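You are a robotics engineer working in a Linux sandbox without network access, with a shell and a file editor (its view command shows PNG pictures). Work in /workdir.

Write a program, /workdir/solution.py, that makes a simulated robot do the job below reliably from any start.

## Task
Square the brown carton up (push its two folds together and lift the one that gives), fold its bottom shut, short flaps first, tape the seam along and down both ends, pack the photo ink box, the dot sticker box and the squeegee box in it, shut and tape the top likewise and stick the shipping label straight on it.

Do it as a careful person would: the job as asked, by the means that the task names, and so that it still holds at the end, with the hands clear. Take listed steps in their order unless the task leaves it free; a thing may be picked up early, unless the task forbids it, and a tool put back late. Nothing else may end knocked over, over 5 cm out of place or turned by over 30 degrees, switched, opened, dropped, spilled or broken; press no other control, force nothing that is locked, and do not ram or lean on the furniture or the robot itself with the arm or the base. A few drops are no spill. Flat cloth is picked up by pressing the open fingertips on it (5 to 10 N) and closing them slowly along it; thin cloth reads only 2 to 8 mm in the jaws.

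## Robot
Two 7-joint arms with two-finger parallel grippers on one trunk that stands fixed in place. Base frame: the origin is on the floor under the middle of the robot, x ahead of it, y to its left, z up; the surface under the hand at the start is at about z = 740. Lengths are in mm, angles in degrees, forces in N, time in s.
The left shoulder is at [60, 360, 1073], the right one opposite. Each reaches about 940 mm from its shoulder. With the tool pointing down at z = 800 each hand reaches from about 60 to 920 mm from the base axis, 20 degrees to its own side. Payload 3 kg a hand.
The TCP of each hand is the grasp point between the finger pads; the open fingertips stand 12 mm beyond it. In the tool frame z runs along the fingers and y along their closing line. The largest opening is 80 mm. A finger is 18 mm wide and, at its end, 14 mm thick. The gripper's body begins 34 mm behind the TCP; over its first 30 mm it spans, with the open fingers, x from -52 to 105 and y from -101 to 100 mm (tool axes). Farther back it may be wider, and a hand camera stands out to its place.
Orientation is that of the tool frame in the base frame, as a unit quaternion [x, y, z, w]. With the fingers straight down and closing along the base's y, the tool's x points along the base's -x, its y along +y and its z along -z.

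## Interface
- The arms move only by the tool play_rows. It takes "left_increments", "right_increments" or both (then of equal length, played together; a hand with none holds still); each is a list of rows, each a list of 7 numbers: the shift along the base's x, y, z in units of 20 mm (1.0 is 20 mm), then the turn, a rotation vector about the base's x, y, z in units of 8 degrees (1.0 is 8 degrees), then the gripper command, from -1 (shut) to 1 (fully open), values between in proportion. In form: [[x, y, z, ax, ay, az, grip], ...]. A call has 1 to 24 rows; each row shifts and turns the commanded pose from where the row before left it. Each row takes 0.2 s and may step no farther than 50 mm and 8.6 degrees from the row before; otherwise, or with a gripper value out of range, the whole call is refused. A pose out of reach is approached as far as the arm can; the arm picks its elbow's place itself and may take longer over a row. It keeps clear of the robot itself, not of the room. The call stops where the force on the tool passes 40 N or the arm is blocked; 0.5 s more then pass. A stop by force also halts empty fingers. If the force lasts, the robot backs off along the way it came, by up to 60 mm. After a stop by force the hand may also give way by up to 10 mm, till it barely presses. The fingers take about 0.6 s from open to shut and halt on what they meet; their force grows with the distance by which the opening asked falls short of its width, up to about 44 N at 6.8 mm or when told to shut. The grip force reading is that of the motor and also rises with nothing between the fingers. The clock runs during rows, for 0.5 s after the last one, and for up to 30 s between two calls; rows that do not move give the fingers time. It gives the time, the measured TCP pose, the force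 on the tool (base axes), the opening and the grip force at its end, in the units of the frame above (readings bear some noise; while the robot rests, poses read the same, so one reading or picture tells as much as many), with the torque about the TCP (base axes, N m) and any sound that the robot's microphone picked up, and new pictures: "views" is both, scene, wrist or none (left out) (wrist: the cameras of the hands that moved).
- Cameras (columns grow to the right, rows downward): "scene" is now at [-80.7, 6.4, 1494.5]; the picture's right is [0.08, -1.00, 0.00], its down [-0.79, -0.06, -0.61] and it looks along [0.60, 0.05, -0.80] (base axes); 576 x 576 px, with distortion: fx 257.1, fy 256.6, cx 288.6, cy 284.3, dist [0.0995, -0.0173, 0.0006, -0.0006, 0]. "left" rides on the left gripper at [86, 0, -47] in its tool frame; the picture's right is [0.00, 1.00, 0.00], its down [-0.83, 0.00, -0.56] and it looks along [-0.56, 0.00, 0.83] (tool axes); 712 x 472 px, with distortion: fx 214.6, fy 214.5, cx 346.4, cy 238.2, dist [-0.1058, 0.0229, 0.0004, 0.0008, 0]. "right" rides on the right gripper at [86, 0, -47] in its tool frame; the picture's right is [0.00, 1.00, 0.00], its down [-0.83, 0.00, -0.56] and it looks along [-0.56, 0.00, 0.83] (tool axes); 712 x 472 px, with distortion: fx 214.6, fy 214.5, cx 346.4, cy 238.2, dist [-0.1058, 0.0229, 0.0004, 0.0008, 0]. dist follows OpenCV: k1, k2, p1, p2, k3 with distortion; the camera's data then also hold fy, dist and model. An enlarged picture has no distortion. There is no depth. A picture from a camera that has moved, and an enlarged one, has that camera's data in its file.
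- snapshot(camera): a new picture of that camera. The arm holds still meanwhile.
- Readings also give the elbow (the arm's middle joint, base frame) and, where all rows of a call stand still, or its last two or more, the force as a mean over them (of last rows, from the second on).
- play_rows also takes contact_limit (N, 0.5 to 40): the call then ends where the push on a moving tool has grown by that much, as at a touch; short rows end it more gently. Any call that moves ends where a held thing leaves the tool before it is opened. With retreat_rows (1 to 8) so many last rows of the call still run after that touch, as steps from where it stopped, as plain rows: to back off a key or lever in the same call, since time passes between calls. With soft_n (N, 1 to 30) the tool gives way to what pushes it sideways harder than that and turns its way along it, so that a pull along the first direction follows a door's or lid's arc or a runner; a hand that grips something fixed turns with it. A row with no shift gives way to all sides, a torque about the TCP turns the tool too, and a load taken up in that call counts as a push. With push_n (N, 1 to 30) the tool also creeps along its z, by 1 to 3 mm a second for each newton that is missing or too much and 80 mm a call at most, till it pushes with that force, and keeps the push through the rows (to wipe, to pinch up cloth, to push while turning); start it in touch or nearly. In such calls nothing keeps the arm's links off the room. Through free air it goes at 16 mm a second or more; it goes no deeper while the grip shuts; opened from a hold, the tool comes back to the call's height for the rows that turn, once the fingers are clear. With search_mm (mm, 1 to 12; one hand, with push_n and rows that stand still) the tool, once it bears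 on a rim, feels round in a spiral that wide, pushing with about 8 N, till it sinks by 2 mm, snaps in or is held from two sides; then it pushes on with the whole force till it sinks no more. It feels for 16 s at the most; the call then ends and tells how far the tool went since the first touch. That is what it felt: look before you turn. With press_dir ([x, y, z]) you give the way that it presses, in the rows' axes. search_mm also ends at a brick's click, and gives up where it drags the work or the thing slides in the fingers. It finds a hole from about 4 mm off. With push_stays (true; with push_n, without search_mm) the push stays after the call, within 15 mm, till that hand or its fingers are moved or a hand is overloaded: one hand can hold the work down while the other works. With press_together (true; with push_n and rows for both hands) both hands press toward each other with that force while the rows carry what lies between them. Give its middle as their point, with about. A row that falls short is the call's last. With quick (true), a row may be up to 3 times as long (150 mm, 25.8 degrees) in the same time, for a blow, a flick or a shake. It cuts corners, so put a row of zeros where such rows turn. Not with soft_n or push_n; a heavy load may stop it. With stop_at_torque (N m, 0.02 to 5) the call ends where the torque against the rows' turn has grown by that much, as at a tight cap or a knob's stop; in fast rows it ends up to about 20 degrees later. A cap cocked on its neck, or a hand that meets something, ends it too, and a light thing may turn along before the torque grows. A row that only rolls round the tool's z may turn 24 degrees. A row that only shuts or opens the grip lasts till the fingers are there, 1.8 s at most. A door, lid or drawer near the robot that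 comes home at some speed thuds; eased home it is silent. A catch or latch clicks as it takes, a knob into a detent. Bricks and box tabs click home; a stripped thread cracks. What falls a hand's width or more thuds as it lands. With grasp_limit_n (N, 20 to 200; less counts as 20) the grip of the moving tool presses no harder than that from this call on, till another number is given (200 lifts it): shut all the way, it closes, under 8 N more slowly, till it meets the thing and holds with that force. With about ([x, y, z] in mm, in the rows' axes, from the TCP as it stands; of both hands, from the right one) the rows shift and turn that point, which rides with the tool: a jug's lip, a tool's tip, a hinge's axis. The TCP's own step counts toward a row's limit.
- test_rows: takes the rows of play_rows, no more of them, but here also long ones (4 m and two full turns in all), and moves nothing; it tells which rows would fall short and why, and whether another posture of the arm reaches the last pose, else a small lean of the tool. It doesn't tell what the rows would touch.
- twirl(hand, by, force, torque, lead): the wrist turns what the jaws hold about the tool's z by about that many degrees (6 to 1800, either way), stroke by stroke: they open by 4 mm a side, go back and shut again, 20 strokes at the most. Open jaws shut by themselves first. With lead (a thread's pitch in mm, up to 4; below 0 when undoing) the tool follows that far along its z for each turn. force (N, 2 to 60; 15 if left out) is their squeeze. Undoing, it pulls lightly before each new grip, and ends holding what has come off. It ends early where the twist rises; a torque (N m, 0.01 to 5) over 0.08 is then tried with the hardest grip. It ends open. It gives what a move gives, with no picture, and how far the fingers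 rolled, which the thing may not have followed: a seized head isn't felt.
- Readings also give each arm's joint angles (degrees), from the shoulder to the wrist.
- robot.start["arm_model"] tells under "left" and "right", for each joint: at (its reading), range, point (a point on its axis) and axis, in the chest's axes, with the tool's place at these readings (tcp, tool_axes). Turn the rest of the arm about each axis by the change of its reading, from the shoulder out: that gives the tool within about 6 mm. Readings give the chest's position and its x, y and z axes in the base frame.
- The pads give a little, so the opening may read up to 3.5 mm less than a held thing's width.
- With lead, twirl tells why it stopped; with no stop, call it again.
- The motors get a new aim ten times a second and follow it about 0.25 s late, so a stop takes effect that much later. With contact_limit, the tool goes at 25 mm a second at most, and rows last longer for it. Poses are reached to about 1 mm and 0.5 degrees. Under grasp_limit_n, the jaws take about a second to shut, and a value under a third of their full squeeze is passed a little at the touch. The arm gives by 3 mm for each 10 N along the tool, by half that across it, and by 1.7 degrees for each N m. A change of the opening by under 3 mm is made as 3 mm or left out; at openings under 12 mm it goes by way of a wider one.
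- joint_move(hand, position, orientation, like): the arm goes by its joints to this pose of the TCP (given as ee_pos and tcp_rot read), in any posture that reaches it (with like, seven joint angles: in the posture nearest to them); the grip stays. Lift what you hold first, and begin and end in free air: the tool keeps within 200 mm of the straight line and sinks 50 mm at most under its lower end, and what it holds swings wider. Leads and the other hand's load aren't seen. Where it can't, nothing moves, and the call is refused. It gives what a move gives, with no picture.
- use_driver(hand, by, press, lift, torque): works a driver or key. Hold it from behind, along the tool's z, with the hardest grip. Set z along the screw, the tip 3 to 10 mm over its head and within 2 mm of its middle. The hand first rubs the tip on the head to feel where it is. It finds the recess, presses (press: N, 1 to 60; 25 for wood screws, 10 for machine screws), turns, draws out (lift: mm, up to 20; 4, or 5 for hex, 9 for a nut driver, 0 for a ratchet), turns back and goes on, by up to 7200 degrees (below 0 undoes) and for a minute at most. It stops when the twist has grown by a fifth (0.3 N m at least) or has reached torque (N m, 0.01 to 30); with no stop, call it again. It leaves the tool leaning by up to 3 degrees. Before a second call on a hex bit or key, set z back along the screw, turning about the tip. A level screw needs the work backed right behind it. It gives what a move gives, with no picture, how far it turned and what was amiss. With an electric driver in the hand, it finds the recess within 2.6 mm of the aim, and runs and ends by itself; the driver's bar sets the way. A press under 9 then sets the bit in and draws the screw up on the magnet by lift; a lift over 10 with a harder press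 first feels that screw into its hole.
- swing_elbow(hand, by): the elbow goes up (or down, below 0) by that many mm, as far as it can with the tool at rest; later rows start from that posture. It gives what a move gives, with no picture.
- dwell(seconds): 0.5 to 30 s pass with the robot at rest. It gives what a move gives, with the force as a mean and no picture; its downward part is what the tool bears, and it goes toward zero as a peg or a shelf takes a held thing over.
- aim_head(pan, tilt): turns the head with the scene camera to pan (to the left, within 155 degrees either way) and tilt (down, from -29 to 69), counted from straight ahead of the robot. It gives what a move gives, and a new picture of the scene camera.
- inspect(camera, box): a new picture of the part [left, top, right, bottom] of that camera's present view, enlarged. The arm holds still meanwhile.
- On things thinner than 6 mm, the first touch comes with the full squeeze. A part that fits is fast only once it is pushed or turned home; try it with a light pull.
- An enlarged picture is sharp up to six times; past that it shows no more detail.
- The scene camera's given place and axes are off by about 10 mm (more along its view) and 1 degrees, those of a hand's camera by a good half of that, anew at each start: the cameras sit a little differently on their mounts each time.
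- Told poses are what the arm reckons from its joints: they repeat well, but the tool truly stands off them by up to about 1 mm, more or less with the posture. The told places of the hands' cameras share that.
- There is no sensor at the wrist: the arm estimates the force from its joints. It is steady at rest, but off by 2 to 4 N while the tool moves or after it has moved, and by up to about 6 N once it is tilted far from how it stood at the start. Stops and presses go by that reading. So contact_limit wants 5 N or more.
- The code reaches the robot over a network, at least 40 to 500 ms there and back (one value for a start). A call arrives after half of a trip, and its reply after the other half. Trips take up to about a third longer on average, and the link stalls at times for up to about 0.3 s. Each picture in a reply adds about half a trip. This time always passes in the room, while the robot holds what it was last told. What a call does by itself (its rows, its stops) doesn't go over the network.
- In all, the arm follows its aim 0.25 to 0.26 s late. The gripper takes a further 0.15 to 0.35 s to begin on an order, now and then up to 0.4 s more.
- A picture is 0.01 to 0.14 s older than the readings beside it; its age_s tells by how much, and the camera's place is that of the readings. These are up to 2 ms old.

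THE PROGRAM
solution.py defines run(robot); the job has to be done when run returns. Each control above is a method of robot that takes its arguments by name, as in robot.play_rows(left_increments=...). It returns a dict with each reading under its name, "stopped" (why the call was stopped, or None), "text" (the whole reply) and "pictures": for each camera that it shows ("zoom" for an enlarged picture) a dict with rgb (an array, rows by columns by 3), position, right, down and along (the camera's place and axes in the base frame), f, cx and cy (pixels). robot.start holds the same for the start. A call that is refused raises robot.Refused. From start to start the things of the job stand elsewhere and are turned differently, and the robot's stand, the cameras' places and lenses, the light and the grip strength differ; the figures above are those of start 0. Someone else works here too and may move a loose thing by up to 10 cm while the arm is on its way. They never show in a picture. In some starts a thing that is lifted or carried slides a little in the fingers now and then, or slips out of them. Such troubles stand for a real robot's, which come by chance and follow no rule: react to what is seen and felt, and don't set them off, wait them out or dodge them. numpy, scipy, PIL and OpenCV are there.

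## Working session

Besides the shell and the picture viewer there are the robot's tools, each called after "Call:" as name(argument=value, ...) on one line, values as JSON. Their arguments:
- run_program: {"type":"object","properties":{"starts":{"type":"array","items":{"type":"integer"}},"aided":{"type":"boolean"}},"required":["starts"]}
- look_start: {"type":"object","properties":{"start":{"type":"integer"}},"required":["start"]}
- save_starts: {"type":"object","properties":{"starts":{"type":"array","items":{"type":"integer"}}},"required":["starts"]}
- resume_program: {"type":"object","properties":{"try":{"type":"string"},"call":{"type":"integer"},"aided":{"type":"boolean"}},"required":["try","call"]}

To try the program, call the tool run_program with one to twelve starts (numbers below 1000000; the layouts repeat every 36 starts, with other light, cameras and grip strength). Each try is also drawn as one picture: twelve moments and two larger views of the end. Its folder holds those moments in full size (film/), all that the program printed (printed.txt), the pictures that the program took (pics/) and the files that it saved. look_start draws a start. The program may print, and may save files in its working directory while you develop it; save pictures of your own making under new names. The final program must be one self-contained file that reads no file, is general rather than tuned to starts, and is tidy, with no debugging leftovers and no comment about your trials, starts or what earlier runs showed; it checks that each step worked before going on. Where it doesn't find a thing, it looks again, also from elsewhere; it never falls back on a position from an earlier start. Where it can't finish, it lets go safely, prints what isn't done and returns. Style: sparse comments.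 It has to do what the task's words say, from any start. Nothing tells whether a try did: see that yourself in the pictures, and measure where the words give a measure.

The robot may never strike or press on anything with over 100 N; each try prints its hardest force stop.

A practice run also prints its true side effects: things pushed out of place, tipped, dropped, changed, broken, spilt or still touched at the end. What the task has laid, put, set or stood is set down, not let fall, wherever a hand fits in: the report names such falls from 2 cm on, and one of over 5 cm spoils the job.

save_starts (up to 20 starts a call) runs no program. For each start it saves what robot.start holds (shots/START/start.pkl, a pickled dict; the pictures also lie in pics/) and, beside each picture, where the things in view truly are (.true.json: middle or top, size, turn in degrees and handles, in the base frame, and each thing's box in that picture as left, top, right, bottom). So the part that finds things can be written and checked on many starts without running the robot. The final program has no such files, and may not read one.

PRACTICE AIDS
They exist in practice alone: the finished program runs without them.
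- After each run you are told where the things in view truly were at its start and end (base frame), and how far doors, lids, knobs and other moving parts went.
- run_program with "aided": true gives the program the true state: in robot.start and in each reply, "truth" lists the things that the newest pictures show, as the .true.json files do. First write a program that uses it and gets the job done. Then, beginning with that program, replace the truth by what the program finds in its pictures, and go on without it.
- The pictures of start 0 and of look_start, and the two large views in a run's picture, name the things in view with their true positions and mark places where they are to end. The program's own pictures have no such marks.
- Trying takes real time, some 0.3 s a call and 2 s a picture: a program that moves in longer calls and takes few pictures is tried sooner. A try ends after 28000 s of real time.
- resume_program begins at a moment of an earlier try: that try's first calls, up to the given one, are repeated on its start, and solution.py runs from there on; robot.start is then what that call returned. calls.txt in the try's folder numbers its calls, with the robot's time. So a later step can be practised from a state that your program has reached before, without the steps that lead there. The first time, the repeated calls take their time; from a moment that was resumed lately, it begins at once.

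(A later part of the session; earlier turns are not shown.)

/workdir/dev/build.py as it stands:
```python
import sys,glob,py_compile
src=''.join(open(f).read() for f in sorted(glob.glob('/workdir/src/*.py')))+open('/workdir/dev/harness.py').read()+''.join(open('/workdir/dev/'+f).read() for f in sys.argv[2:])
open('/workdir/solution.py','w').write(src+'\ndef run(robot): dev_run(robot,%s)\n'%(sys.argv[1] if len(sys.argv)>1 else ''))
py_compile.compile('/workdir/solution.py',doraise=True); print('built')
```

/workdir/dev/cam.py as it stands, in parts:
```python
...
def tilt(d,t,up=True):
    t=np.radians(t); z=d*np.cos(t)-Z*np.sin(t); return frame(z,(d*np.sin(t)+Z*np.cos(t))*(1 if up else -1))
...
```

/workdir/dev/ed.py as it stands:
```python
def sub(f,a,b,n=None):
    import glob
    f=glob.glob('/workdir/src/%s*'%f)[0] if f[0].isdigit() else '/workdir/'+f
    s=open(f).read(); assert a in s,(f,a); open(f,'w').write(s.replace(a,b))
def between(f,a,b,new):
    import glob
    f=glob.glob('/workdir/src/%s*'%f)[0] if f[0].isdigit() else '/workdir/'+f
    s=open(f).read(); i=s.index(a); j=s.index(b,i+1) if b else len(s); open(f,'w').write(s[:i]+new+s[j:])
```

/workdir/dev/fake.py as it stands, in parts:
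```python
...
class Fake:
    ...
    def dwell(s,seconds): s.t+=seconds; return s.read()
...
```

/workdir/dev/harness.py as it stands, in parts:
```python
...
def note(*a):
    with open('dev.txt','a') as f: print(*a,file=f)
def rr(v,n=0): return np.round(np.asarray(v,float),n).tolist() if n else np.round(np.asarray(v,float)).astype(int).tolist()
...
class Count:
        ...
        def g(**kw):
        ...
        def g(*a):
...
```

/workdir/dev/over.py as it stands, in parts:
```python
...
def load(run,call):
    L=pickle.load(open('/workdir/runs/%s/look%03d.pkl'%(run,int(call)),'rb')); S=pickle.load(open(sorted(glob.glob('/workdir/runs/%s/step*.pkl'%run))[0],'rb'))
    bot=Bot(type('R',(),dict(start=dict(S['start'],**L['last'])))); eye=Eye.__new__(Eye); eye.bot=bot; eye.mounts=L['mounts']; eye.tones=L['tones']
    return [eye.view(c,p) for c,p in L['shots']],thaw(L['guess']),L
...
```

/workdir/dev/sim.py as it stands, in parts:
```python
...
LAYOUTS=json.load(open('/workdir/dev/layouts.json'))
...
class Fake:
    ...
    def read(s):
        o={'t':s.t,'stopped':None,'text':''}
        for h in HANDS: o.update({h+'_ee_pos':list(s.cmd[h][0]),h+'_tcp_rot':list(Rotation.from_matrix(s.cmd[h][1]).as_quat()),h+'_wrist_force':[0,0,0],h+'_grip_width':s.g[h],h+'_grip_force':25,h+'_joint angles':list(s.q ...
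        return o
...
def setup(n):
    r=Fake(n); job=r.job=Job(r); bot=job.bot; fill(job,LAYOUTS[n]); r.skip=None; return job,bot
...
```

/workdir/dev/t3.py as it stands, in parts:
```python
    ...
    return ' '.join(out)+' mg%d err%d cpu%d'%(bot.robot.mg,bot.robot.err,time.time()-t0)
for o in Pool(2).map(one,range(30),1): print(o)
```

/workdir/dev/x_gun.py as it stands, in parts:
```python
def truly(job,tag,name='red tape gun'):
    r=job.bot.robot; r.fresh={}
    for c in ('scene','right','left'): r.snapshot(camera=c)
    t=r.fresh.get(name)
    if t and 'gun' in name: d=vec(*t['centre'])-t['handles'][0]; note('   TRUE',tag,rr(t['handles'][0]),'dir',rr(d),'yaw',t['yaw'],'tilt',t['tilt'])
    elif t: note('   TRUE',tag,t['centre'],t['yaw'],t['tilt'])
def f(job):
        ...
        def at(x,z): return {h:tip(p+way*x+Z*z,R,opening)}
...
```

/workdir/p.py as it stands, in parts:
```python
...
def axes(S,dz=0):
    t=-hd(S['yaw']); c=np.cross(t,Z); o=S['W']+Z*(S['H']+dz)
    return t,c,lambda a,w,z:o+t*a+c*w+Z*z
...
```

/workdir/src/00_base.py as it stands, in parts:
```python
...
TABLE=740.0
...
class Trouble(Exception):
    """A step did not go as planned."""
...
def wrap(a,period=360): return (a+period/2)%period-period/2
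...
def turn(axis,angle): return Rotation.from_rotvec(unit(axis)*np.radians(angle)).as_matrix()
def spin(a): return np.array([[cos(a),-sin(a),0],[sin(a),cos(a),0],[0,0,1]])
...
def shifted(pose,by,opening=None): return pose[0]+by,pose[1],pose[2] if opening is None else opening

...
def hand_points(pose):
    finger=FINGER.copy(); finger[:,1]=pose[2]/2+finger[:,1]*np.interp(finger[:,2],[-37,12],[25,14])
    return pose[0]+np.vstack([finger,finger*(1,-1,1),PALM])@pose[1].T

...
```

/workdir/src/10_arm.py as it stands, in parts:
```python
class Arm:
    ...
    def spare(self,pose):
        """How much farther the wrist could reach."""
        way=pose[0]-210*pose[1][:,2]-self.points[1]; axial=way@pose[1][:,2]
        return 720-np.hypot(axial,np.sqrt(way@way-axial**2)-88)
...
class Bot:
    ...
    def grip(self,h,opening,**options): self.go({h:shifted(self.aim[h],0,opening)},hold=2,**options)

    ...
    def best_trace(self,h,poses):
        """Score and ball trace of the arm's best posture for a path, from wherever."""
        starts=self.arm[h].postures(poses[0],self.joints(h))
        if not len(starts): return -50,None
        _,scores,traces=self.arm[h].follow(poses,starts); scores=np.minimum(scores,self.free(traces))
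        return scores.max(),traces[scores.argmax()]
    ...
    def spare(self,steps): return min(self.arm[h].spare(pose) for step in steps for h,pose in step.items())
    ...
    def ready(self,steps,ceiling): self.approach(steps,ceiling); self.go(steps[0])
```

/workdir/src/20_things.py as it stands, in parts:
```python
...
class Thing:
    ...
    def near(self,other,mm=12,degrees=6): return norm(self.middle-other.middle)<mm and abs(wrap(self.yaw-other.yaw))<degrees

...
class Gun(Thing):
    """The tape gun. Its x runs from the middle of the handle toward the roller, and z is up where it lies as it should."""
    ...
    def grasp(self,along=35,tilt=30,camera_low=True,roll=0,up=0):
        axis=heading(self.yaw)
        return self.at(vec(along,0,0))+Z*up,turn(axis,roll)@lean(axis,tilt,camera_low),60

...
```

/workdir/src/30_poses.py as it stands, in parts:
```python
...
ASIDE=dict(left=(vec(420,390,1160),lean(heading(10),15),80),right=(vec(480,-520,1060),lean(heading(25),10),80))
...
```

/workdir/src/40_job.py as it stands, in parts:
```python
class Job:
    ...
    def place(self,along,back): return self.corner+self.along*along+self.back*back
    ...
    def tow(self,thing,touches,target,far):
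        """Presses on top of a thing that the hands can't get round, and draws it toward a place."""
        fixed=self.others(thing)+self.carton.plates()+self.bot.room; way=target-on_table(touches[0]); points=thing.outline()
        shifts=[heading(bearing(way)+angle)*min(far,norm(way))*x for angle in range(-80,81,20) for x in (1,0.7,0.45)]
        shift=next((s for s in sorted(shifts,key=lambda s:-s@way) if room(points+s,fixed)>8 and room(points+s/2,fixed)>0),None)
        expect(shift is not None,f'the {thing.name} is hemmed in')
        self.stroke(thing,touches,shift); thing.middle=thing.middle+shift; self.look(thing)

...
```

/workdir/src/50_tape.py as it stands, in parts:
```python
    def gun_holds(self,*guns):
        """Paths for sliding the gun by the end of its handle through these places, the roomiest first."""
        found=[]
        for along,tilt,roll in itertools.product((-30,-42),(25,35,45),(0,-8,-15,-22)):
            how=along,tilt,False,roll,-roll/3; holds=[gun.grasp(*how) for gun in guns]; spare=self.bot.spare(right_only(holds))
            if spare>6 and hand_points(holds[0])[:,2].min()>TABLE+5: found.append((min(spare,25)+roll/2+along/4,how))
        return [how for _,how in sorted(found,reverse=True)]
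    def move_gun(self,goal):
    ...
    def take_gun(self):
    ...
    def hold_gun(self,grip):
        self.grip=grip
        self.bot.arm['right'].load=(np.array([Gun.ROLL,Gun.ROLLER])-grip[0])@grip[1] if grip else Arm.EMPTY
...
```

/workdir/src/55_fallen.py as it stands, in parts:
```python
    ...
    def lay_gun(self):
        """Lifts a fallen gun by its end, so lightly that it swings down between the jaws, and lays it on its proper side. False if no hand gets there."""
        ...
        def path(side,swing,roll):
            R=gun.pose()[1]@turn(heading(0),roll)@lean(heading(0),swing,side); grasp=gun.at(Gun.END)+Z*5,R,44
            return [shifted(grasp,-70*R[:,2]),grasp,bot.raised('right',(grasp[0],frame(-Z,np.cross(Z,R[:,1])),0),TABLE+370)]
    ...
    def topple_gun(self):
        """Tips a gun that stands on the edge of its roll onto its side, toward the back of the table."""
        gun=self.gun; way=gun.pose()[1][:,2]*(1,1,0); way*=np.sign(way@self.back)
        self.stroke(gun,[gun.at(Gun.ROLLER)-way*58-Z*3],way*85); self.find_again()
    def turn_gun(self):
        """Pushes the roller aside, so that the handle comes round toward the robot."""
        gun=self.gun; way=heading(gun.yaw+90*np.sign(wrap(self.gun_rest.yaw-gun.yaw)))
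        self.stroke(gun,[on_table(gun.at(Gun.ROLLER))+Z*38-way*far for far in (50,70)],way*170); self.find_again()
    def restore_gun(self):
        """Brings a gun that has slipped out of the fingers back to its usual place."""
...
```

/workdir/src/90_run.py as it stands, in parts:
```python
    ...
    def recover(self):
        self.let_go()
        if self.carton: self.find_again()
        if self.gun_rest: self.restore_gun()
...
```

```bash
cd /workdir && export OMP_NUM_THREADS=1 OPENBLAS_NUM_THREADS=1 && python3 - <<'EOF'
import sys; sys.path.insert(0,'dev')
from ed import *
between('55','    def turn_gun(self):',None,'''    def restore_gun(self):
        """Brings a gun that has slipped out of the fingers back to its usual place."""
        for tries in range(6):
            gun,rest=self.gun,self.gun_rest; up=gun.tilt[2,2]
            if up>0.99 and abs(wrap(gun.yaw-rest.yaw))<55 and self.gun_holds(gun,rest):
                self.gun=Gun(gun.middle,gun.yaw)
                if not gun.near(rest,40,15): self.move_gun(rest)
                return
            if abs(up)<0.5: self.topple_gun()
            elif not self.lay_gun():
                target=self.place(580-20*tries,max(55,85-15*tries))
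                self.tow(gun,[gun.at(Gun.ROLL)+Z*29-self.along*x for x in (0,22,42)],target,180)
        raise Trouble('the tape gun cannot be laid right')
''')
EOF
sed -i 's/range(30),1/[24,6,20,28,14,33,36,39,42,45],1/' dev/t3.py; python3 dev/t3.py; cat dev/x_gun.py; sed -n 80,200p dev/harness.py; ls runs | tail -20
```

```text
24 A roll[657, 171] yaw175: tow17 tow20 lay10 lay11 mov19 mg10 err0 cpu10
6 A roll[642, 128] yaw166: tow18 lay4 lay20 mov19 mg4 err0 cpu8
20 E roll[671, 76] yaw100: top20 tow18 mov4 mg4 err0 cpu5
28 B roll[772, 211] yaw98: tow10 lay18 lay13 mov19 mg10 err0 cpu8
14 E roll[647, 198] yaw155: top20 tow19 lay10 lay20 mov19 mg10 err0 cpu10
33 A roll[696, 241] yaw146: tow18 lay19 lay15 mov19 mg15 err0 cpu7
36 A roll[656, 238] yaw101: lay11 lay11 mov20 mg11 err0 cpu3
39 A roll[689, 79] yaw135: lay10 lay1 mov18 mg4 err12 cpu5
42 A roll[665, 230] yaw144: tow12 lay16 lay9 mov19 mg9 err0 cpu8
45 A roll[687, 210] yaw206: tow11 tow20 lay11 lay10 mov19 mg10 err0 cpu8
def truly(job,tag,name='red tape gun'):
    r=job.bot.robot; r.fresh={}
    for c in ('scene','right','left'): r.snapshot(camera=c)
    t=r.fresh.get(name)
    if t and 'gun' in name: d=vec(*t['centre'])-t['handles'][0]; note('   TRUE',tag,rr(t['handles'][0]),'dir',rr(d),'yaw',t['yaw'],'tilt',t['tilt'])
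    elif t: note('   TRUE',tag,t['centre'],t['yaw'],t['tilt'])
def f(job):
    bot=job.bot; go=bot.go; G=globals(); poses0=lay_gun_poses; ends=Gun.ENDS; job.gun_rest=job.gun.like()
    def loud(poses,**k):
        if stage()=='lay_gun' and bot.aim['right'][2]==0 and poses['right'][0][2]-bot.aim['right'][0][2]>200:
            g=Glide(bot.aim['right'],poses['right'])
            for x in (0.25,0.5,0.75): go(dict(right=g.at(x)),**k); truly(job,'lift')
        x=go(poses,**k)
        if stage()=='lay_gun' and bot.aim['right'][2]==0: truly(job,'')
        return x
    bot.go=loud
    def attempt(tag,fn):
        note('#####',tag)
        try: fn()
        except Trouble as t: note('   FAILED',tag,t); job.let_go()
        truly(job,tag)
    def drag(h,thing,name,top,tilt,way,opening):
        p=on_table(thing.boxes()[0].middle)+Z*top; toward=heading(bearing(p-bot.arm[h].points[1])); R=lean(toward,tilt,False)
        def at(x,z): return {h:tip(p+way*x+Z*z,R,opening)}
        truly(job,'before',name); bot.ready([at(0,30),at(40,0)],job.ceiling); bot.go(at(0,2),hold=1); bot.go(at(0,-2),hold=2); bot.go(at(40,-2),step=6,hold=2); bot.go(at(40,60)); truly(job,'after',name); job.look(thing)
    b=job.blocks['photo ink box']
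    attempt('drag 0',lambda:drag('left',b,b.name,42,0,-job.back,10)); attempt('drag 45',lambda:drag('left',b,b.name,42,35,job.back,10))
    bot.ready([ASIDE],job.ceiling)
    attempt('drag gun',lambda:drag('right',job.gun,'red tape gun',58,40,-job.back,0))
    def wrong():
        G['lay_gun_poses']=lambda g,e,s:poses0(g,e,not s); Gun.ENDS=ends[:1]
        try: job.lay_gun()
        finally: G['lay_gun_poses']=poses0; Gun.ENDS=ends
    attempt('to B',wrong); attempt('handle B',job.recover)
    attempt('to B',wrong); Gun.ENDS=ends[1:]; attempt('roller B',job.recover)
    return e+(' sk%.0f fl%s tilt%s'%(x.skew-t.skew,rr(x.flaps-t.flaps),T.get('brown carton',{}).get('tilt')) if isinstance(x,Carton) else ' tilt%s'%t.tilt)
def dev_run(robot,resume=None,stop=None,then=None,only=None):
    """resume: (run folder, call number of a checkpoint); stop: (fine step, count)"""
    S=pickle.load(open('/workdir/runs/%s/step%03d.pkl'%resume,'rb')) if resume else None
    r=Count(robot,S['n'] if S else 0); G=globals()
    if S: r.start=dict(S['start'],**{a:v for a,v in (r.start if 'left_ee_pos' in r.start else r.dwell(seconds=0.5)).items() if a!='pictures'})
    start=S['start'] if S else {a:r.start[a] for a in ('arm_model','chest position','pictures')}; start['pictures']={'scene':start['pictures']['scene']}
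    state=dict(top=S['top'] if S else 0,done=list(S['done']) if S else [],skip=list(S['done']) if S else [],count={})
    view0=Eye.view
    def view(s,camera,picture):
        v=view0(s,camera,picture); v.raw=picture; v.last={a:x for a,x in s.bot.last.items() if a not in('pictures','truth')}; return v
    Eye.view=view
    def dump(tag,V,guess=None):
        pickle.dump(dict(tag=tag,shots=[(v.camera,v.raw) for v in V],truth=r.fresh,guess=freeze(guess),last=V[0].last,mounts=job.eye.mounts,tones=job.eye.tones),open('look%03d.pkl'%r.n,'wb')); return V
    views0=Eye.views
    def views(s,thing,*a): r.fresh={}; return dump(stage(),views0(s,thing,*a),thing)
    Eye.views=views; tour0=Job.tour
    def tour(s):
        r.fresh={}
        for V in tour0(s): yield dump('tour',V)
    Job.tour=tour; locate0=locate
    def located(thing,V):
        m=locate0(thing,V); x=m.thing
        note('   look',r.n,say(x) if isinstance(x,Carton) else '%s %s yaw%.1f'%(x.name,rr(x.middle[:2],1),x.yaw),'moved',rr((x.middle-thing.middle)[:2]),rr(x.yaw-thing.yaw),'| %d/%d %s'%(m.agree,m.belied,'sure' if m.sure else 'WRONG' if m.wrong else 'UNSURE'),versus(r.fresh,x)); return m
    G['locate']=located; seek0=Job.seek
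    def seek(s,shapes,V):
        x=seek0(s,shapes,V); note('   seek',shapes[0].name,x and (say(x) if isinstance(x,Carton) else rr(np.r_[x.middle[:2],x.yaw,getattr(x,'size',[])]),versus(r.fresh,x))); return x
    Job.seek=seek; grip0=Job.look_at_grip
    def look_at_grip(s):
        grip0(s); p,R,_=s.bot.pose('right'); t=r.fresh.get('red tape gun'); m,A=HeldGun((p,R),s.grip).pose()
        note('   grip',rr(s.grip[0],1),'turn %.1f'%Rotation.from_matrix(s.grip[1]@Gun.GRIP[1].T).as_rotvec(degrees=True)[1],*(['true handle',rr((vec(*t['handles'][0])-m)@A,1),'centre',rr((vec(*t['centre'])-m)@A,1)] if t else []))
    Job.look_at_grip=look_at_grip
    for fn in ('shares','area_within'):
        def logged(*a,f=G[fn],fn=fn):
            x=f(*a); x=list(x) if fn=='shares' else x; note('  ',fn,rr(x,2)); return x
        G[fn]=logged
    job=Job(r); bot=r.bot=job.bot; enter=bot.enter
    def loud(plan): plan and note('   plan %.0f'%plan.score,plan.order,*['%s:%s%.0f'%(h[0],'g' if w.glide else 'j' if h in plan.entry else '-',w.score) for h,w in plan.ways.items()]); enter(plan)
    bot.enter=loud
    if S:
        job.__dict__.update(thaw(S['job'])); job.gun_rest=job.gun_rest or job.gun_home and job.gun.like(); bot.aim=S['aim']; bot.arm['right'].load=S['load']; job.eye.tones=S['tones']; furnish(job)
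        for c,m in S['mounts'].items(): job.eye.mounts[c][:]=m
    class Stop(Exception): pass
    def checkpoint():
        try: checkpoint0()
        except Exception as e: note('NO CHECKPOINT',repr(e))
    def checkpoint0():
        pickle.dump(dict(n=r.n,start=start,top=state['top'],done=state['done'],aim=bot.aim,last={a:x for a,x in bot.last.items() if a not in('pictures','truth')},load=bot.arm['right'].load,mounts=job.eye.mounts,tones=job.eye.tones,job=freeze({a:v for a,v in job.__dict__.items() if a not in FINE|{'bot','eye','steps','views'}})),open('step%03d.pkl'%r.n,'wb'))
    def wrap_step(name):
        f=getattr(job,name)
        def g(*a):
            if name in state['skip']: state['skip'].remove(name); return
            state['skip']=[]
            if name=='recover': state['done']=[]; checkpoint()
            try: f(*a)
            except Trouble as t:
                note('   TROUBLE',r.n,name,t); print('[%d %s]'%(r.n,name),end=' '); raise
            state['done'].append(name); checkpoint(); note('==',name,*a,'call',r.n,'real %.0f'%(time.time()-T00),say(job.carton) if job.carton else '')
            if name=='survey': note('   survey',*['%s %s;'%(x.name[:6],versus(r.fresh,x)) for x in (job.carton,job.gun,*job.blocks.values())],rr(job.corner),'%.1f'%bearing(job.along))
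            state['count'][name]=state['count'].get(name,0)+1
            if stop==(name,state['count'][name]): raise Stop
        setattr(job,name,g)
    for name in FINE: wrap_step(name)
    def top(i,f):
        def g(): f(); state.update(top=i+1,done=[],skip=[])
        return g
    steps=[(n,top(i,f)) for i,(n,f) in enumerate(job.steps())][state['top']:]; job.steps=lambda:steps
    G['Job']=lambda robot:job
    try: only(job) if only else main(r)
    except Stop: pass
    except Exception as e: print('CRASH',repr(e),[(q.name,q.lineno) for q in traceback.extract_tb(e.__traceback__)][1:])
    if then: then(job)
    try:
        x=robot.snapshot(camera='scene'); T=things(x); json.dump(T,open('end.json','w'))
        robot.aim_head(pan=150,tilt=-29)
    except Exception as e: note('END',repr(e))
    print('t',bot.last['t'],'real %.0f'%(time.time()-T00))
main=run
073_start118
073_start119
073_start120
073_start121
073_start123
073_start124
073_start125
074_start111
074_start112
074_start113
074_start114
074_start115
074_start118
074_start119
074_start120
074_start121
074_start123
075_start1
076_start112
077_start115
```

```bash
cd /workdir && grep '^==' runs/074_start115/dev.txt | head -12 && python3 - <<'EOF'
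s=open('/workdir/dev/x_gun.py').read(); s=s[:s.index('def f(job)')]
s+='''def f(job):
    bot=job.bot; bot.ready([ASIDE],job.ceiling)
    for along,back,yaw,pitch,z in CASES:
        note('##### case',along,back,yaw,pitch,z)
        try:
            job.take_gun(); axes=spin(yaw)@turn((0,1,0),pitch); pose=job.place(along,back)+Z*z,axes@Gun.GRIP[1],0
            bot.ready([dict(right=pose)],job.ceiling); bot.grip('right',80); job.hold_gun(None); bot.robot.dwell(seconds=2)
        except Trouble as t: note('   FAILED setup',t)
        truly(job,'dropped')
        for _ in range(4):
            try: job.recover(); break
            except Trouble as t: note('   FAILED',t)
        truly(job,'restored')
CASES=[(690,60,135,20,260),(660,100,120,0,200),(680,40,100,40,300),(650,80,150,10,220),(700,60,125,55,330)]
'''
open('/workdir/dev/x_gun.py','w').write(s)
EOF
python3 dev/build.py "resume=('074_start115',88),only=f" x_gun.py
```

```text
== survey call 18 real 67 lyi [483.5, -105.9] yaw-39.9 sk2 [0, 0, 0, 0]
== drag call 32 real 108 lyi [542.4, -173.1] yaw-50.6 sk2 [0, 0, 0, 0]
== tidy call 32 real 108 lyi [542.4, -173.1] yaw-50.6 sk2 [0, 0, 0, 0]
== open_up call 54 real 175 lyi [588.2, -230.6] yaw-50.7 sk31 [0, 0, 0, 0]
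== stand call 71 real 227 inv [583.1, -188.9] yaw-51.1 sk42 [0, 0, 0, 0]
== square call 88 real 280 inv [564.2, -147.8] yaw-64.1 sk88 [-2, -2, -1, 0]
== fold_short call 99 real 307 inv [565.3, -148.0] yaw-64.1 sk89 [65, 65, 0, 0]
== fold_long call 127 real 380 inv [564.4, -144.5] yaw-61.3 sk87 [90, 90, 89, 90]
== take_gun call 143 real 428 inv [564.4, -144.5] yaw-61.3 sk87 [90, 90, 89, 90]
== tape call 170 real 548 inv [564.4, -144.5] yaw-61.3 sk87 [90, 90, 89, 90]
== park_gun call 177 real 577 inv [564.4, -144.5] yaw-61.3 sk87 [90, 90, 89, 90]
== check_tape call 184 real 593 inv [566.0, -145.8] yaw-60.5 sk88 [90, 90, 89, 90]
built
```

Call:
resume_program(try="074_start115", call=88, aided=true)

```text
start 115: the program ran to its end; ended at 1252 s after 501 calls; force stops 0; side effects: order gun on the floor; picture: runs/078_start115/film.png
truly, at the start (base frame, mm): brown carton middle [483.0, -106.0, 742.0], turned -40.0 degrees; photo ink box middle [365.0, -7.0, 761.0], turned -144.0 degrees; brown carton inside top [454.0, -140.0, 818.0], turned -40.0 degrees; dot sticker box middle [433.0, 83.0, 759.0], turned -111.0 degrees; squeegee box middle [760.0, 4.0, 752.0], turned -94.0 degrees; shipping label middle [543.0, 139.0, 815.0], turned -43.0 degrees; label feeder middle [561.0, 158.0, 777.0], turned -43.0 degrees; brown carton left top flap middle [514.0, -21.0, 748.0], turned to 0.0 degrees (shut 90.0, open 0.0); brown carton back bottom flap middle [541.0, -270.0, 751.0], turned to 0.0 degrees (shut 90.0, open 0.0); brown carton back wall middle [598.0, -202.0, 751.0], turned to 178.0 degrees (shut 90.0, open 0.0); brown carton front top flap middle [540.0, -37.0, 742.0], turned to 0.0 degrees (shut 90.0, open 0.0); brown carton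 left wall middle [460.0, -86.0, 748.0], turned to 2.0 degrees (shut 90.0, open 0.0); brown carton back top flap middle [655.0, -134.0, 751.0], turned to 0.0 degrees (shut 90.0, open 0.0); brown carton front bottom flap middle [426.0, -174.0, 742.0], turned to 0.0 degrees (shut 90.0, open 0.0); brown carton left bottom flap middle [405.0, -151.0, 748.0], turned to 0.0 degrees (shut 90.0, open 0.0); carton leaflet middle [878.0, 145.0, 873.0], turned -46.0 degrees
truly, at the end (base frame, mm): brown carton middle [493.0, -176.0, 866.0], turned -63.0 degrees; photo ink box middle [365.0, -7.0, 761.0], turned -144.0 degrees; brown carton inside top [561.0, -141.0, 911.0], turned -63.0 degrees; dot sticker box middle [433.0, 83.0, 759.0], turned -111.0 degrees; squeegee box middle [760.0, 4.0, 752.0], turned -94.0 degrees; shipping label middle [543.0, 139.0, 815.0], turned -43.0 degrees; brown carton right bottom flap middle [611.0, -238.0, 951.0], turned to 1.4 degrees (shut 90.0, open 0.0); brown carton front bottom flap middle [493.0, -176.0, 955.0], turned to 0.7 degrees (shut 90.0, open 0.0); brown carton back bottom flap middle [633.0, -113.0, 955.0], turned to -0.1 degrees (shut 90.0, open 0.0); brown carton right wall middle [612.0, -239.0, 866.0], turned to 86.9 degrees (shut 90.0, open 0.0); brown carton back wall middle [633.0, -113.0, 866.0], turned to 93.1 degrees (shut 90.0, open 0.0); brown carton left bottom flap middle [514.0, -48.0, 951.0], turned to -1.4 degrees (shut 90.0, open 0.0); brown carton right top flap middle [612.0, -239.0, 782.0], turned to 0.0 degrees (shut 90.0, open 0.0); brown carton left wall middle [514.0, -49.0, 866.0], turned to 86.9 degrees (shut 90.0, open 0.0); brown carton front top flap middle [493.0, -176.0, 778.0], turned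 to 0.8 degrees (shut 90.0, open 0.0); brown carton back top flap middle [633.0, -113.0, 778.0], turned to 0.4 degrees (shut 90.0, open 0.0)
truly, parts that move: brown carton left top flap turns from 90 (shut) to 0 (open) degrees: 0 at the start, 0 to 0 on the way, 0 at the end; brown carton back bottom flap turns from 90 (shut) to 0 (open) degrees: 0 at the start, -0.1 to 0 on the way, -0.1 at the end; brown carton back wall turns from 90 (shut) to 0 (open) degrees: 178 at the start, 91.7 to 178 on the way, 93.1 at the end; brown carton front top flap turns from 90 (shut) to 0 (open) degrees: 0 at the start, 0 to 0.8 on the way, 0.8 at the end; brown carton left wall turns from 90 (shut) to 0 (open) degrees: 2 at the start, 2 to 88.3 on the way, 86.9 at the end; brown carton back top flap turns from 90 (shut) to 0 (open) degrees: 0 at the start, 0 to 0.4 on the way, 0.4 at the end; brown carton front bottom flap turns from 90 (shut) to 0 (open) degrees: 0 at the start, 0 to 0.7 on the way, 0.7 at the end; brown carton left bottom flap turns from 90 (shut) to 0 (open) degrees: 0 at the start, -1.5 to 0 on the way, -1.4 at the end
[305 recover] [328 recover] [351 recover] [375 recover] [381 take_gun] [408 recover] [432 recover] [455 recover] [480 recover] [486 take_gun] [512 recover] [536 recover] [560 recover] [584 recover] t 1240.8 real 1781
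```

```bash
cd /workdir && grep -E '####|TRUE|FAILED|seek tape|look.*tape gun|plan|TROUBLE' runs/078_start115/dev.txt | head -90 | cut -c1-170
```

```text
   plan 20 ('left', 'right') l:g22 r:j24
##### case 690 60 135 20 260
   look 96 tape gun [829.0, -423.1] yaw49.9 moved [-1, -1] 0 | 178/0 sure no truth
   plan 20 ('left', 'right') l:-24 r:g20
   look 100 tape gun [828.9, -422.5] yaw50.1 moved [0, 1] 0 | 191/0 sure err[0.8, -1.8] 0.1 tilt0
   look 104 tape gun [828.3, -421.9] yaw49.4 moved [-1, 1] -1 | 165/0 sure err[0.9, -0.9] -0.6 tilt0
   plan 20 ('left', 'right') l:-24 r:g21
   TRUE dropped [844, -403, 761] dir [-60, 74, 6] yaw 139.0 tilt 176
   plan 20 None l:g24 r:g22
   seek tape gun ([843, -404, 139], 'no truth')
   plan 14 ('left', 'right') l:-24 r:g14
   look 129 tape gun [843.9, -403.8] yaw139.0 moved [0, 0] 0 | 86/0 sure err[-0.5, 0.7] -0.0 tilt176
   look 133 tape gun [841.3, -402.0] yaw139.1 moved [-3, 2] 0 | 109/0 sure err[2.7, 1.0] 0.1 tilt176
   plan 7 ('left', 'right') l:-24 r:j7
   look 153 tape gun [755.6, -441.7] yaw50.3 moved [4, -1] 1 | 158/0 sure err[2.0, -0.4] 0.3 tilt0
   plan 20 ('left', 'right') l:-24 r:g21
   look 158 tape gun [755.5, -444.6] yaw50.4 moved [0, -3] 0 | 154/0 sure err[-0.2, -2.2] 0.4 tilt0
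   look 162 tape gun [756.2, -442.1] yaw50.3 moved [1, 2] 0 | 159/0 sure err[2.2, -1.1] 0.3 tilt0
   look 170 tape gun [828.6, -422.3] yaw49.4 moved [0, 0] 0 | 196/0 sure err[0.8, -1.4] 0.4 tilt0
   TRUE restored [827, -422, 769] dir [48, 82, 0] yaw 49.0 tilt 0
##### case 660 100 120 0 200
   look 176 tape gun [828.7, -422.2] yaw49.4 moved [0, 0] 0 | 195/0 sure err[1.0, -1.4] 0.4 tilt0
   plan 20 ('left', 'right') l:-24 r:g21
   look 181 tape gun [828.2, -423.0] yaw49.7 moved [0, -1] 0 | 198/0 sure err[-0.0, -1.5] 0.7 tilt0
   look 185 tape gun [827.8, -421.8] yaw48.7 moved [0, 1] -1 | 135/0 sure err[0.7, -0.4] -0.3 tilt0
   plan 20 ('left', 'right') l:-24 r:g22
   TRUE dropped [757, -452, 769] dir [-57, 76, 0] yaw 116.0 tilt 0
   plan 20 ('left', 'right') l:g24 r:j24
   seek tape gun ([758, -453, 116], 'err[-0.9, -0.4] 0.3 tilt0')
   plan 19 ('left', 'right') l:-24 r:g19
   look 212 tape gun [756.5, -451.6] yaw116.3 moved [-1, 1] 0 | 183/0 sure err[0.5, 0.3] 0.3 tilt0
   look 216 tape gun [757.5, -452.6] yaw116.2 moved [1, -1] 0 | 160/0 sure err[-0.8, -0.2] 0.2 tilt0
   plan 9 ('left', 'right') l:-24 r:j9
   look 236 tape gun [758.4, -434.5] yaw49.5 moved [6, 6] 1 | 155/0 sure err[1.3, -0.8] 0.5 tilt0
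   plan 20 ('left', 'right') l:-24 r:g21
   look 241 tape gun [758.5, -436.5] yaw49.2 moved [0, -2] 0 | 151/0 sure err[-0.1, -2.1] 0.2 tilt0
   look 245 tape gun [759.6, -433.4] yaw49.6 moved [1, 3] 0 | 130/0 sure err[2.9, -0.9] 0.6 tilt0
   look 253 tape gun [827.4, -422.1] yaw48.6 moved [0, 0] 0 | 196/0 sure err[0.8, -1.1] -0.4 tilt0
   TRUE restored [826, -422, 769] dir [49, 82, 0] yaw 49.0 tilt 0
##### case 680 40 100 40 300
   look 259 tape gun [827.4, -422.0] yaw48.6 moved [0, 0] 0 | 195/0 sure err[0.9, -1.1] -0.4 tilt0
   plan 19 ('left', 'right') l:-24 r:j19
   look 265 tape gun [827.8, -422.8] yaw48.9 moved [0, -1] 0 | 222/0 sure err[0.6, -1.9] -0.1 tilt0
   look 269 tape gun [826.9, -421.9] yaw48.1 moved [-1, 1] -1 | 150/0 sure err[0.6, -0.6] -0.9 tilt0
   plan 20 ('left', 'right') l:-24 r:g22
   plan 18 None l:g24 r:g18
   seek tape gun None
   plan 20 None l:g21 r:g25
   seek tape gun None
   plan 20 None l:g21 r:g25
   seek tape gun None
   plan 20 None l:g22 r:g22
   seek tape gun None
   plan 20 None l:g24 r:g22
   seek tape gun None
   TROUBLE 305 recover not in view: tape gun
   FAILED not in view: tape gun
   plan 20 None l:g24 r:g21
   seek tape gun None
   plan 20 None l:g20 r:g25
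   seek tape gun None
   plan 20 None l:g21 r:g25
   seek tape gun None
   plan 20 None l:g22 r:g21
   seek tape gun None
   plan 20 None l:g25 r:g22
   seek tape gun None
   TROUBLE 328 recover not in view: tape gun
   FAILED not in view: tape gun
   plan 20 None l:g25 r:g21
   seek tape gun None
   plan 19 None l:g19 r:g25
   seek tape gun None
   plan 20 None l:g21 r:g25
   seek tape gun None
   plan 20 None l:g22 r:g20
   seek tape gun None
   plan 20 None l:g25 r:g22
   seek tape gun None
   TROUBLE 351 recover not in view: tape gun
   FAILED not in view: tape gun
   plan 18 None l:g25 r:g18
   seek tape gun None
   plan 20 ('left', 'right') l:j23 r:g25
   seek tape gun None
   plan 20 None l:g21 r:g25
   seek tape gun None
   plan 18 None l:g22 r:g18
   seek tape gun None
   plan 20 None l:g25 r:g22
```

```bash
cd /workdir && export OMP_NUM_THREADS=1 OPENBLAS_NUM_THREADS=1 && time python3 dev/sim.py all 99 2>&1 | cut -c1-260
```

```text
Still running in the background as job /tmp/bash_jobs.1000/4f221194a5f9 (pid 13800).
```

```bash
cd /workdir && cat src/60_pack.py src/70_label.py
```

```text
    def flip(self):
        """Clamps the carton by its ends and turns it over onto the packing place."""
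        k=self.carton; bot=self.bot; goal=self.goal=self.packing_place()
        def yaw(): return k.yaw+(k.skew-90)/2
        def before(squeeze): return clamp_hands(k.middle+Z*100,yaw(),0,46,squeeze)
        def after(squeeze,z=0): return clamp_hands(goal.middle+Z*(85+z),goal.yaw,180,-36,squeeze)
        def carry(mid,mid_yaw,way):
            steps=[clamp_hands(k.middle+(mid-k.middle)*x*x+Z*(100+110*x),yaw()+(mid_yaw-yaw())*x,0,46-10*x,6) for x in ease(10)]
            steps+=[clamp_hands(mid+Z*210,mid_yaw,way*180*x,36-66*x,6) for x in ease(27)]
            return steps+[clamp_hands(goal.middle+(mid-goal.middle)*x*x+Z*(94+116*x),goal.yaw+(mid_yaw-goal.yaw)*x,180,6*x-36,6) for x in 1-ease(11)]
        def path(how): return [before(-20),before(0)]+carry(*how)[::3]+[after(0),after(-40,120)]
        mids=[(k.middle+goal.middle)/2+vec(x,0,0) for x in (0,-50)]
        ways=[(mid,self.outward(mid)+a,way) for a,way in ((-37,1),(-25,1),(-50,1),(-37,-1),(-25,-1),(-12,1),(-12,-1)) for mid in mids]
        how=bot.best(((path(how),how) for how in ways),self.ceiling)[1]
        self.hover(k,lambda:path(how))
        bot.go(before(0),step=10); bot.go(before(6),step=3); bot.play(carry(*how))
        bot.go(after(4),step=3); bot.go(after(-5),step=5); bot.go(after(-30,30)); bot.go(after(-40,120))
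        self.carton=goal; self.look(goal)

    def flare(self):
        """Bends all four top flaps outward, opposite ones together, so that a hand gets down to the floor."""
        k=self.carton; bot=self.bot
        for long in (0,1):
            def hands(*args): return flare_hands(k,long,*args)
            pair=slice(2*long,2*long+2)
            if k.flaps[pair].max()<-45: continue
            self.hover(k,lambda:[hands(-8,40),hands(-8),hands(60),hands(118),hands(43,100)])
            bot.go(hands(-8),step=25)
            bot.play([hands(a) for a in 126*ease(14)-8]); bot.play([hands(a) for a in 118-75*ease(7)]); bot.go(hands(43,100))
            k.flaps[pair]=-62
            if long: bot.go(dict(left=shifted(bot.aim['left'],k.left*150+Z*30)))
        bot.ready([dict(left=ASIDE['left'])],self.ceiling); self.look(k)
        expect(k.flaps.max()<-45,'a top flap still stands')

    def slide(self,goal):
        """Clamps the carton by its ends and slides it to that place."""
        k=self.carton; bot=self.bot; self.goal=goal; height,*how=(70,180,-46) if k.stance=='upright' else (100,0,46)
        def hands(x,squeeze,z=0): return clamp_hands(k.middle+(goal.middle-k.middle)*x+Z*(height+z),k.yaw+(goal.yaw-k.yaw)*x,*how,squeeze)
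        self.hover(k,lambda:[hands(0,-20),hands(0,0),hands(1,0),hands(1,-30,130)])
        bot.go(hands(0,0),step=10); bot.go(hands(0,4),step=3); bot.go(hands(1,4),step=20); bot.go(hands(1,-5),step=5); bot.go(hands(1,-30,130))
        k.middle,k.yaw=goal.middle,goal.yaw; self.look(k)

    def way_out(self,grasp,things,away):
        """The slant of the way out of a grasp that has the most room, and that room."""
        ways=[]; floor=hand_points(grasp)[-len(PALM):,2].min()-TABLE
        for slant in (0*Z,unit(away)*0.6,-grasp[1][:,2]*(1,1,0)):
            gap=clearance([lifted(grasp,slant,z) for z in (0,22,50,85,120)],things)
            ways.append((min(gap,floor,12),slant))
            if gap>=12 or gap<0 and clearance([grasp],things)<0: break
        return max(ways,key=lambda way:way[0])
    def grasps(self,h,block,hows,k,things,room=4,spare=10):
        """(room, how, way out) for those ways of taking a box that fit, given as (turn, tilt, offset, roll, camera low)."""
        found=[]; things=things+k.plates()+self.bot.room
        for how in hows:
            grasp=block_hand(block,*how); reach=self.bot.arm[h].spare(grasp)
            if reach>spare:
                gap,out=self.way_out(grasp,things,block.middle-k.middle)
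                if gap>room: found.append((gap+min(reach,25)/2-how[1]/20-abs(how[2])/10-abs(how[3])/3,how,out))
        found.sort(key=lambda x:-x[0]); tried=max(self.troubles-1,0)%max(len(found),1)
        return found[tried:]+found[:tried]
    def packing_grasps(self,block,k,things,*margins):
        turns=range(0,360,90 if block.size[0]<65 else 180)
        return self.grasps('right',block,[(a,tilt,offset,0,False) for a in turns for tilt,offset in ((14,5),(22,12))],k,things,*margins)
    def moving_grasps(self,block,things):
        hows=list(itertools.product((0,180),(0,15,30,42),(0,-20,20) if block.size[0]>65 else (0,),(0,-10,10),(False,True)))
        return sorted([(*grasp,h) for h in HANDS for grasp in self.grasps(h,block,hows,self.carton,things)],key=lambda x:-x[0])
    def pick(self,h,block,how,out,onward):
        def path():
            grasp=block_hand(block,*how)
            return [{h:pose} for pose in (lifted(grasp,out,70),lifted(grasp,out,26),grasp,lifted(grasp,out,22,0),lifted(grasp,out,110,0))]
        bot=self.bot; moved=f'the {block.name} has moved'
        bot.approach(path()+onward,self.ceiling); expect(self.stays(block),moved)
        bot.go(path()[0]); expect(self.stays(block),moved); steps=path()
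        bot.go(steps[1]); self.close_in(steps[2]); bot.grip(h,0)
        expect(abs(bot.width(h)-block.size[1 if squared(how[0])%180==0 else 0])<6,f'the {block.name} is not in the fingers')
        self.held=h,shifted(steps[2][h],0,0)
        for step in steps[3+(not out.any()):]: bot.go(step,step=30)
    def set_down(self,h,pose,slack=18):
        bot=self.bot; bot.go({h:shifted(pose,Z*(slack+17))},step=30); bot.go({h:shifted(pose,-Z*2)},step=10,contact_limit=7)
        expect(bot.pose(h)[0][2]-pose[0][2]<slack,'something is in the way of the box')
        bot.grip(h,min(80,bot.width(h)+14)); self.held=None; bot.go({h:shifted(bot.aim[h],Z*60)},step=20)

    def spots(self,block,k):
        """Places near a box from which it can be packed into this carton, clear of the work on the carton."""
        things=self.others(block); feet=np.vstack([c.outline() for c in (k,self.carton,self.taping_place('upright'))])
        places=[self.place(along,back) for along in range(50,531,20) for back in range(60,421,20)]
        for middle,angle in itertools.product(sorted(places,key=lambda p:norm(p-block.middle)),(90,65,115)):
            there=block.like(middle=middle,yaw=k.yaw+angle)
            if there.box().distance(feet).min()<42 or room(there.outline(),things)<30: continue
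            if self.packing_grasps(there,k,things,10,28): yield there
    def restage(self,block,k):
        """Brings a box to a place from which it can be packed, with either hand."""
        bot=self.bot; things=self.others(block); grasps=self.moving_grasps(block,things)
        spots=list(itertools.islice(self.spots(block,k),0,24,4)) if grasps else []; things+=self.carton.plates()+bot.room
        def choices():
            for (_,how,out,h),there,half_turn in itertools.product(grasps[:10],spots,(0,180)):
                put=shifted(block_hand(there,squared(how[0])+half_turn,how[1],how[2],0,how[4]),0,0); grasp=block_hand(block,*how)
                onward=[{h:p} for p in (bot.raised(h,grasp,self.ceiling),bot.raised(h,put,self.ceiling),put)]
                if bot.arm[h].spare(put)>10 and clearance([shifted(put,Z*z,80) for z in (0,50,100)],things)>5:
                    yield [{**ASIDE,h:lifted(grasp,out,70)},{h:grasp}]+onward,(h,how,out,onward,there)
        plan,choice=bot.best(itertools.islice(choices(),24),self.ceiling)
        if not plan or plan.score<3:
            touches=[block.middle+Z*block.size[2]+heading(block.yaw)*x*(block.size[0]/2-18) for x in (0,-1,1)]
            return self.tow(block,touches,self.place(330,230),90)
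        h,how,out,onward,there=choice; bot.ready([{OTHER[h]:ASIDE[OTHER[h]]}],self.ceiling); self.pick(h,block,how,out,onward)
        bot.go({h:shifted(onward[0][h],0,0)}); bot.go(onward[1],step=35); self.set_down(h,onward[2][h]); bot.go({h:shifted(onward[1][h],0,80)})
        block.middle,block.yaw=there.middle,there.yaw; self.look(block)
    def tidy(self):
        """While the carton is still flat, moves those boxes that could not be packed from where they lie."""
        for _ in range(7):
            k=self.packing_place().like(flaps=vec(*[-62]*4))
            awkward=[b for b in map(self.blocks.get,ITEMS) if not self.packing_grasps(b,k,self.others(b),6,16)]
            if not awkward: return
            self.restage(awkward[-1],k)

    def pack(self,name):
        """The ink box goes to the left end, tipped so that the hand stays in the middle; the others are stacked beside it."""
        k=self.carton; bot=self.bot; block=self.blocks[name]
        along,roll,base=(60,24,2*CARD) if name=='photo ink box' else (0,0,CARD+self.packed.get('dot sticker box',0))
        def put(how):
            width,height=block.size[1:]; tipped=turn(k.far,roll); R=tipped@lean(k.far,how[1],False)
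            middle=k.middle+k.left*along+Z*(base+width/2*sin(roll)+height/2*cos(roll))
            return middle+tipped@(Z*(height/2-14)+k.far*how[2])-12*R[:,2],R,0
        def choices():
            grasps=self.packing_grasps(block,k,self.others(block))
            for through,(_,how,out) in itertools.product((True,False),grasps):
                grasp=block_hand(block,*how); onward=right_only([shifted(lifted(grasp,out,110,0),Z*60),shifted(put(how),Z*170),put(how)]*through)
                yield right_only([lifted(grasp,out,70),grasp])+onward,(how,out,onward)
        for _ in range(3):
            bot.ready([dict(left=ASIDE['left'])],self.ceiling); self.look(block)
            plan,choice=bot.best(choices(),self.ceiling)
            if plan and plan.score>3: break
            self.restage(block,k)
        else: raise Trouble(f'the {name} is out of reach')
        how=choice[0]; self.pick('right',block,*choice)
        bot.approach(right_only([shifted(put(how),Z*170),put(how)]),self.ceiling+10); self.look(k)
        bot.go(dict(right=shifted(put(how),Z*150))); self.set_down('right',put(how),98-base-block.size[2])
        bot.go(dict(right=shifted(put(how),Z*170,80)))
        expect(self.shows_inside(name,[self.eye.snapshot('right')]),f'the {name} does not show in the carton')
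        self.packed[name]=self.blocks.pop(name).size[2]
    def shows_inside(self,name,views):
        rim=np.array([self.carton.at(along,across) for along in (-100,100) for across in (-70,70)])
        return self.carton.stance=='upright' and any(area_within(view,PAINT[name],rim)>100 for view in views)

    def make_room(self,feeder):
        """Slides the carton out of the way of the hand that fetches the label."""
        k=self.carton; passing=[feeder_hand(feeder,1,x,z,40) for x,z in ((-20,0),(-25,72))]; spot=k.middle-self.corner
        if clearance(passing,k.plates())>8: return
        def steps(c): return [clamp_hands(c.middle+Z*70,c.yaw,180,-46,-30),dict(left=lay_hand(c,1,39,12),right=dab_hand(c,-45,0))]
        self.slide(self.choose((spot@self.along+15,spot@self.back),lambda middle:k.like(middle=middle),steps,passing=passing))
    def label(self):
        """Peels the label off the feeder by its free end, lays it along the near top flap, far end first, and presses it down."""
        k=self.carton; bot=self.bot; feeder=self.blocks['label feeder']; self.look(feeder); self.make_room(feeder)
        def fetch(*where): return dict(left=feeder_hand(feeder,*where))
        def lay(*where): return dict(left=lay_hand(k,*where))
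        def press(*where): return dict(right=dab_hand(k,*where))
        def path(side):
            carry=[fetch(side,16,0),fetch(side,-40,170),lay(side,60,130),lay(side,39,12),press(-45,0),lay(side,160,120),press(48,0)]
            return [{**fetch(side,-20,0,40),**press(-120,120)}]+carry
        sides=[side for side in (1,-1) if side>0 or clearance([feeder_hand(feeder,side,-20,0,40)],k.plates())>8]
        side=bot.best([(path(side),side) for side in sides],self.ceiling)[1]
        self.hover(feeder,lambda:path(side))
        bot.go(fetch(side,16,0,40),step=10); bot.go(fetch(side,16,5),hold=3)
        for x,z in ((12,12),(4,24),(-6,42),(-25,72)): bot.go(fetch(side,x,z),step=8)
        expect(bot.width('left')>0.15,'the label is not in the fingers')
        bot.go(fetch(side,-40,170),step=20); bot.go(lay(side,60,130),step=30,swing=6); self.look(k)
        for where in ((20,100,40),(8,78,40),(14,66,40),(26,45,40),(36,25,42),(39,14,45)): bot.go(lay(side,*where),step=8)
        def dab(along):
            bot.go(press(along,12)); bot.go(press(along,-2.5),step=6)
        dab(-45); bot.go(press(-45,12)); dab(-18)
        bot.go(lay(side,39,22,45,16),hold=2); bot.go(lay(side,80,24,45,16),step=6); bot.go(lay(side,160,120,45,16))
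        for last,along in ((-18,4),(4,26),(26,48)): bot.go(press(last,12)); dab(along)
        bot.go(press(48,20)); bot.go(press(-60,110)); self.look(k)
        label=Label(k.at(0,-36),k.yaw+90); match=locate(label,self.eye.views(label,60))
        expect(match.sure and match.thing.near(label,25,6),'the label is not straight on the carton')
```

```bash
cat /tmp/bash_jobs.1000/4f221194a5f9/stdout /tmp/bash_jobs.1000/4f221194a5f9/stderr; cd /workdir; python3 dev/build.py
```

```text
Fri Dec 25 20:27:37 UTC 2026
0 [205, -23]
1 [205, -165] tidy[(re:squ 19 20 m21 g86 e0 rtable34 j1]
2 [205, -165]
3 [240, 83] tidy[(re:squ 20 20 (re:pho 20 20 m25 g85 e0 ltable18 j0]
4 [240, -59] tidy[(re:squ 16 (rake[6, -90] m17 g80 e0 rlab50 j2]
5 [205, -94] tidy[(re:squ 20 (rake[1, -90] (re:squ 20 20 m28 g80 e0 llab41 j0]
6 [311, 12] tidy[(re:squ 17 (rake[-57, -70] m17 g80 e0 ltable37 j0]
7 [205, -23]
8 [205, -94] tape[13 m14 g40 e11 99 j2]
9 [346, -23] tidy[(re:squ 15 (rake[71, -55] (re:dot 20 20 (re:pho 20 19 m15 g80 e0 llab8 j0] take_gun ABORT IndexError('list index out of range')
10 [240, 12] tidy[(re:squ 19 20 m30 g85 e0 llab18 j0]
11 [240, -129] tape[13 m8 g38 e7 99 j3]
12 [276, -94] tidy[(re:squ 20 12 (re:pho 19 20 m11 g88 e0 rtable40 j0] tape[11 m-4 g29 e1 99 j3]
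13 [205, -94] tidy[(re:squ 20 20 m30 g85 e0 llab10 j0]
14 [276, -23] tidy[(re:squ 10 (rake[-39, -81] (re:squ 20 19 m10 g80 e0 ltable14 j1]
15 [205, -23]
16 [205, -23]
17 [205, -23] tidy[(re:dot 20 (rake[78, 46] (re:dot 20 20 m20 g80 e0 llab7 j1]
18 [240, 12]
19 [240, 12] tidy[(re:squ 19 14 m14 g85 e0 llab46 j0]
20 [311, -129] tidy[(re:pho 19 20 m30 g85 e0 ldot45 j0]
21 [276, -94] tidy[(re:squ 20 13 (re:pho 20 20 m30 g85 e0 llab8 j0] tape[11 m-4 g31 e1 99 j3]
22 [205, -94] tidy[(re:pho 20 20 m30 g85 e0 ldot5 j0] tape[10 m14 g25 e12 99 j2]
23 [276, -94] tidy[(re:squ 20 12 m12 g88 e0 rtable14 j0] tape[11 m-4 g31 e1 99 j3]
24 [311, -59] tidy[(re:squ 20 16 m16 g88 e0 rlab9 j0]
25 [276, -94] tidy[(re:squ 20 20 m21 g88 e0 rtable40 j0] tape[11 m-4 g31 e1 99 j3]
26 [240, -129]
27 [240, -59]
28 [276, -94] tidy[(re:squ 20 13 m22 g88 e0 rlab10 j0] tape[11 m-4 g31 e1 99 j3]
29 [240, -59] tidy[(re:squ 20 20 m21 g88 e0 rlab12 j0]
30 [240, -129] tidy[(re:squ 20 12 (re:pho 15 15 m12 g69 e0 rtable36 j2]
31 [276, -94] tidy[(re:squ 20 20 m21 g88 e0 rtable34 j0]
32 [240, -129]
33 [240, -129]
34 [276, -94]
35 [205, 47]

real	15m51.608s
user	30m46.479s
sys	0m2.560s
built
```

```bash
cd /workdir && export OMP_NUM_THREADS=1 OPENBLAS_NUM_THREADS=1 && cat > dev/t4.py <<'EOF'
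LIB=1; exec(open('/workdir/dev/sim.py').read())
job,bot=setup(9); g=job.gun; print(g.middle,job.corner); o=[]
for along,tilt,roll in itertools.product((-42,-48,-52),(25,35,45,52),(-22,-28,-34)):
    p=g.grasp(along,tilt,False,roll,-roll/3); o.append((int(bot.arm['right'].spare(p)),int(hand_points(p)[:,2].min()-TABLE),int(hand_points(shifted(p,0,40))[:,2].min()-TABLE),along,tilt,roll,rr(bot.best_trace('right',[p])[0])))
for x in sorted(o,reverse=True)[:24]: print(x)
print([ (n,rr(LAYOUTS[n]['corner'][:2])) for n in range(36) if LAYOUTS[n]['corner'][0]>300])
import json
for n in (9,45,81):
  for f in glob.glob('/workdir/shots/%d/pics/*scene*.true.json'%n):
    T=json.load(open(f)); T=T['things'] if isinstance(T,dict) else T
    print(n,[x for x in T if 'gun' in x['name']])
EOF
python3 dev/t4.py; ls -d runs/*_start9 runs/*_start45 runs/*_start117 2>/dev/null
```

```text
[ 968.4 -422.3  740. ] [346.4 -23.3 740. ]
(17, -2, -2, -52, 35, -34, 15)
(16, 2, 2, -52, 25, -34, 13)
(16, -7, -7, -52, 45, -34, 13)
(15, -2, -2, -48, 35, -34, 13)
(15, -12, -12, -52, 52, -34, 10)
(14, 2, 2, -48, 25, -34, 11)
(14, -7, -7, -48, 45, -34, 11)
(13, 4, 5, -52, 35, -28, 11)
(13, -12, -12, -48, 52, -34, 9)
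(12, 0, 0, -52, 45, -28, 10)
(12, -2, -2, -42, 35, -34, 10)
(11, 4, 5, -48, 35, -28, 9)
(11, 2, 2, -42, 25, -34, 9)
(11, -4, -4, -52, 52, -28, 8)
(11, -7, -7, -42, 45, -34, 9)
(10, 4, 9, -52, 25, -28, 9)
(10, 0, 0, -48, 45, -28, 8)
(10, -12, -12, -42, 52, -34, 7)
(9, -4, -4, -48, 52, -28, 6)
(8, 4, 9, -48, 25, -28, 7)
(8, 4, 5, -42, 35, -28, 6)
(7, 6, 7, -52, 45, -22, 5)
(7, 0, 0, -42, 45, -28, 6)
(6, 5, 9, -52, 35, -22, 5)
[(6, [311, 12]), (9, [346, -23]), (20, [311, -129]), (24, [311, -59])]
9 []
runs/058_start9
```

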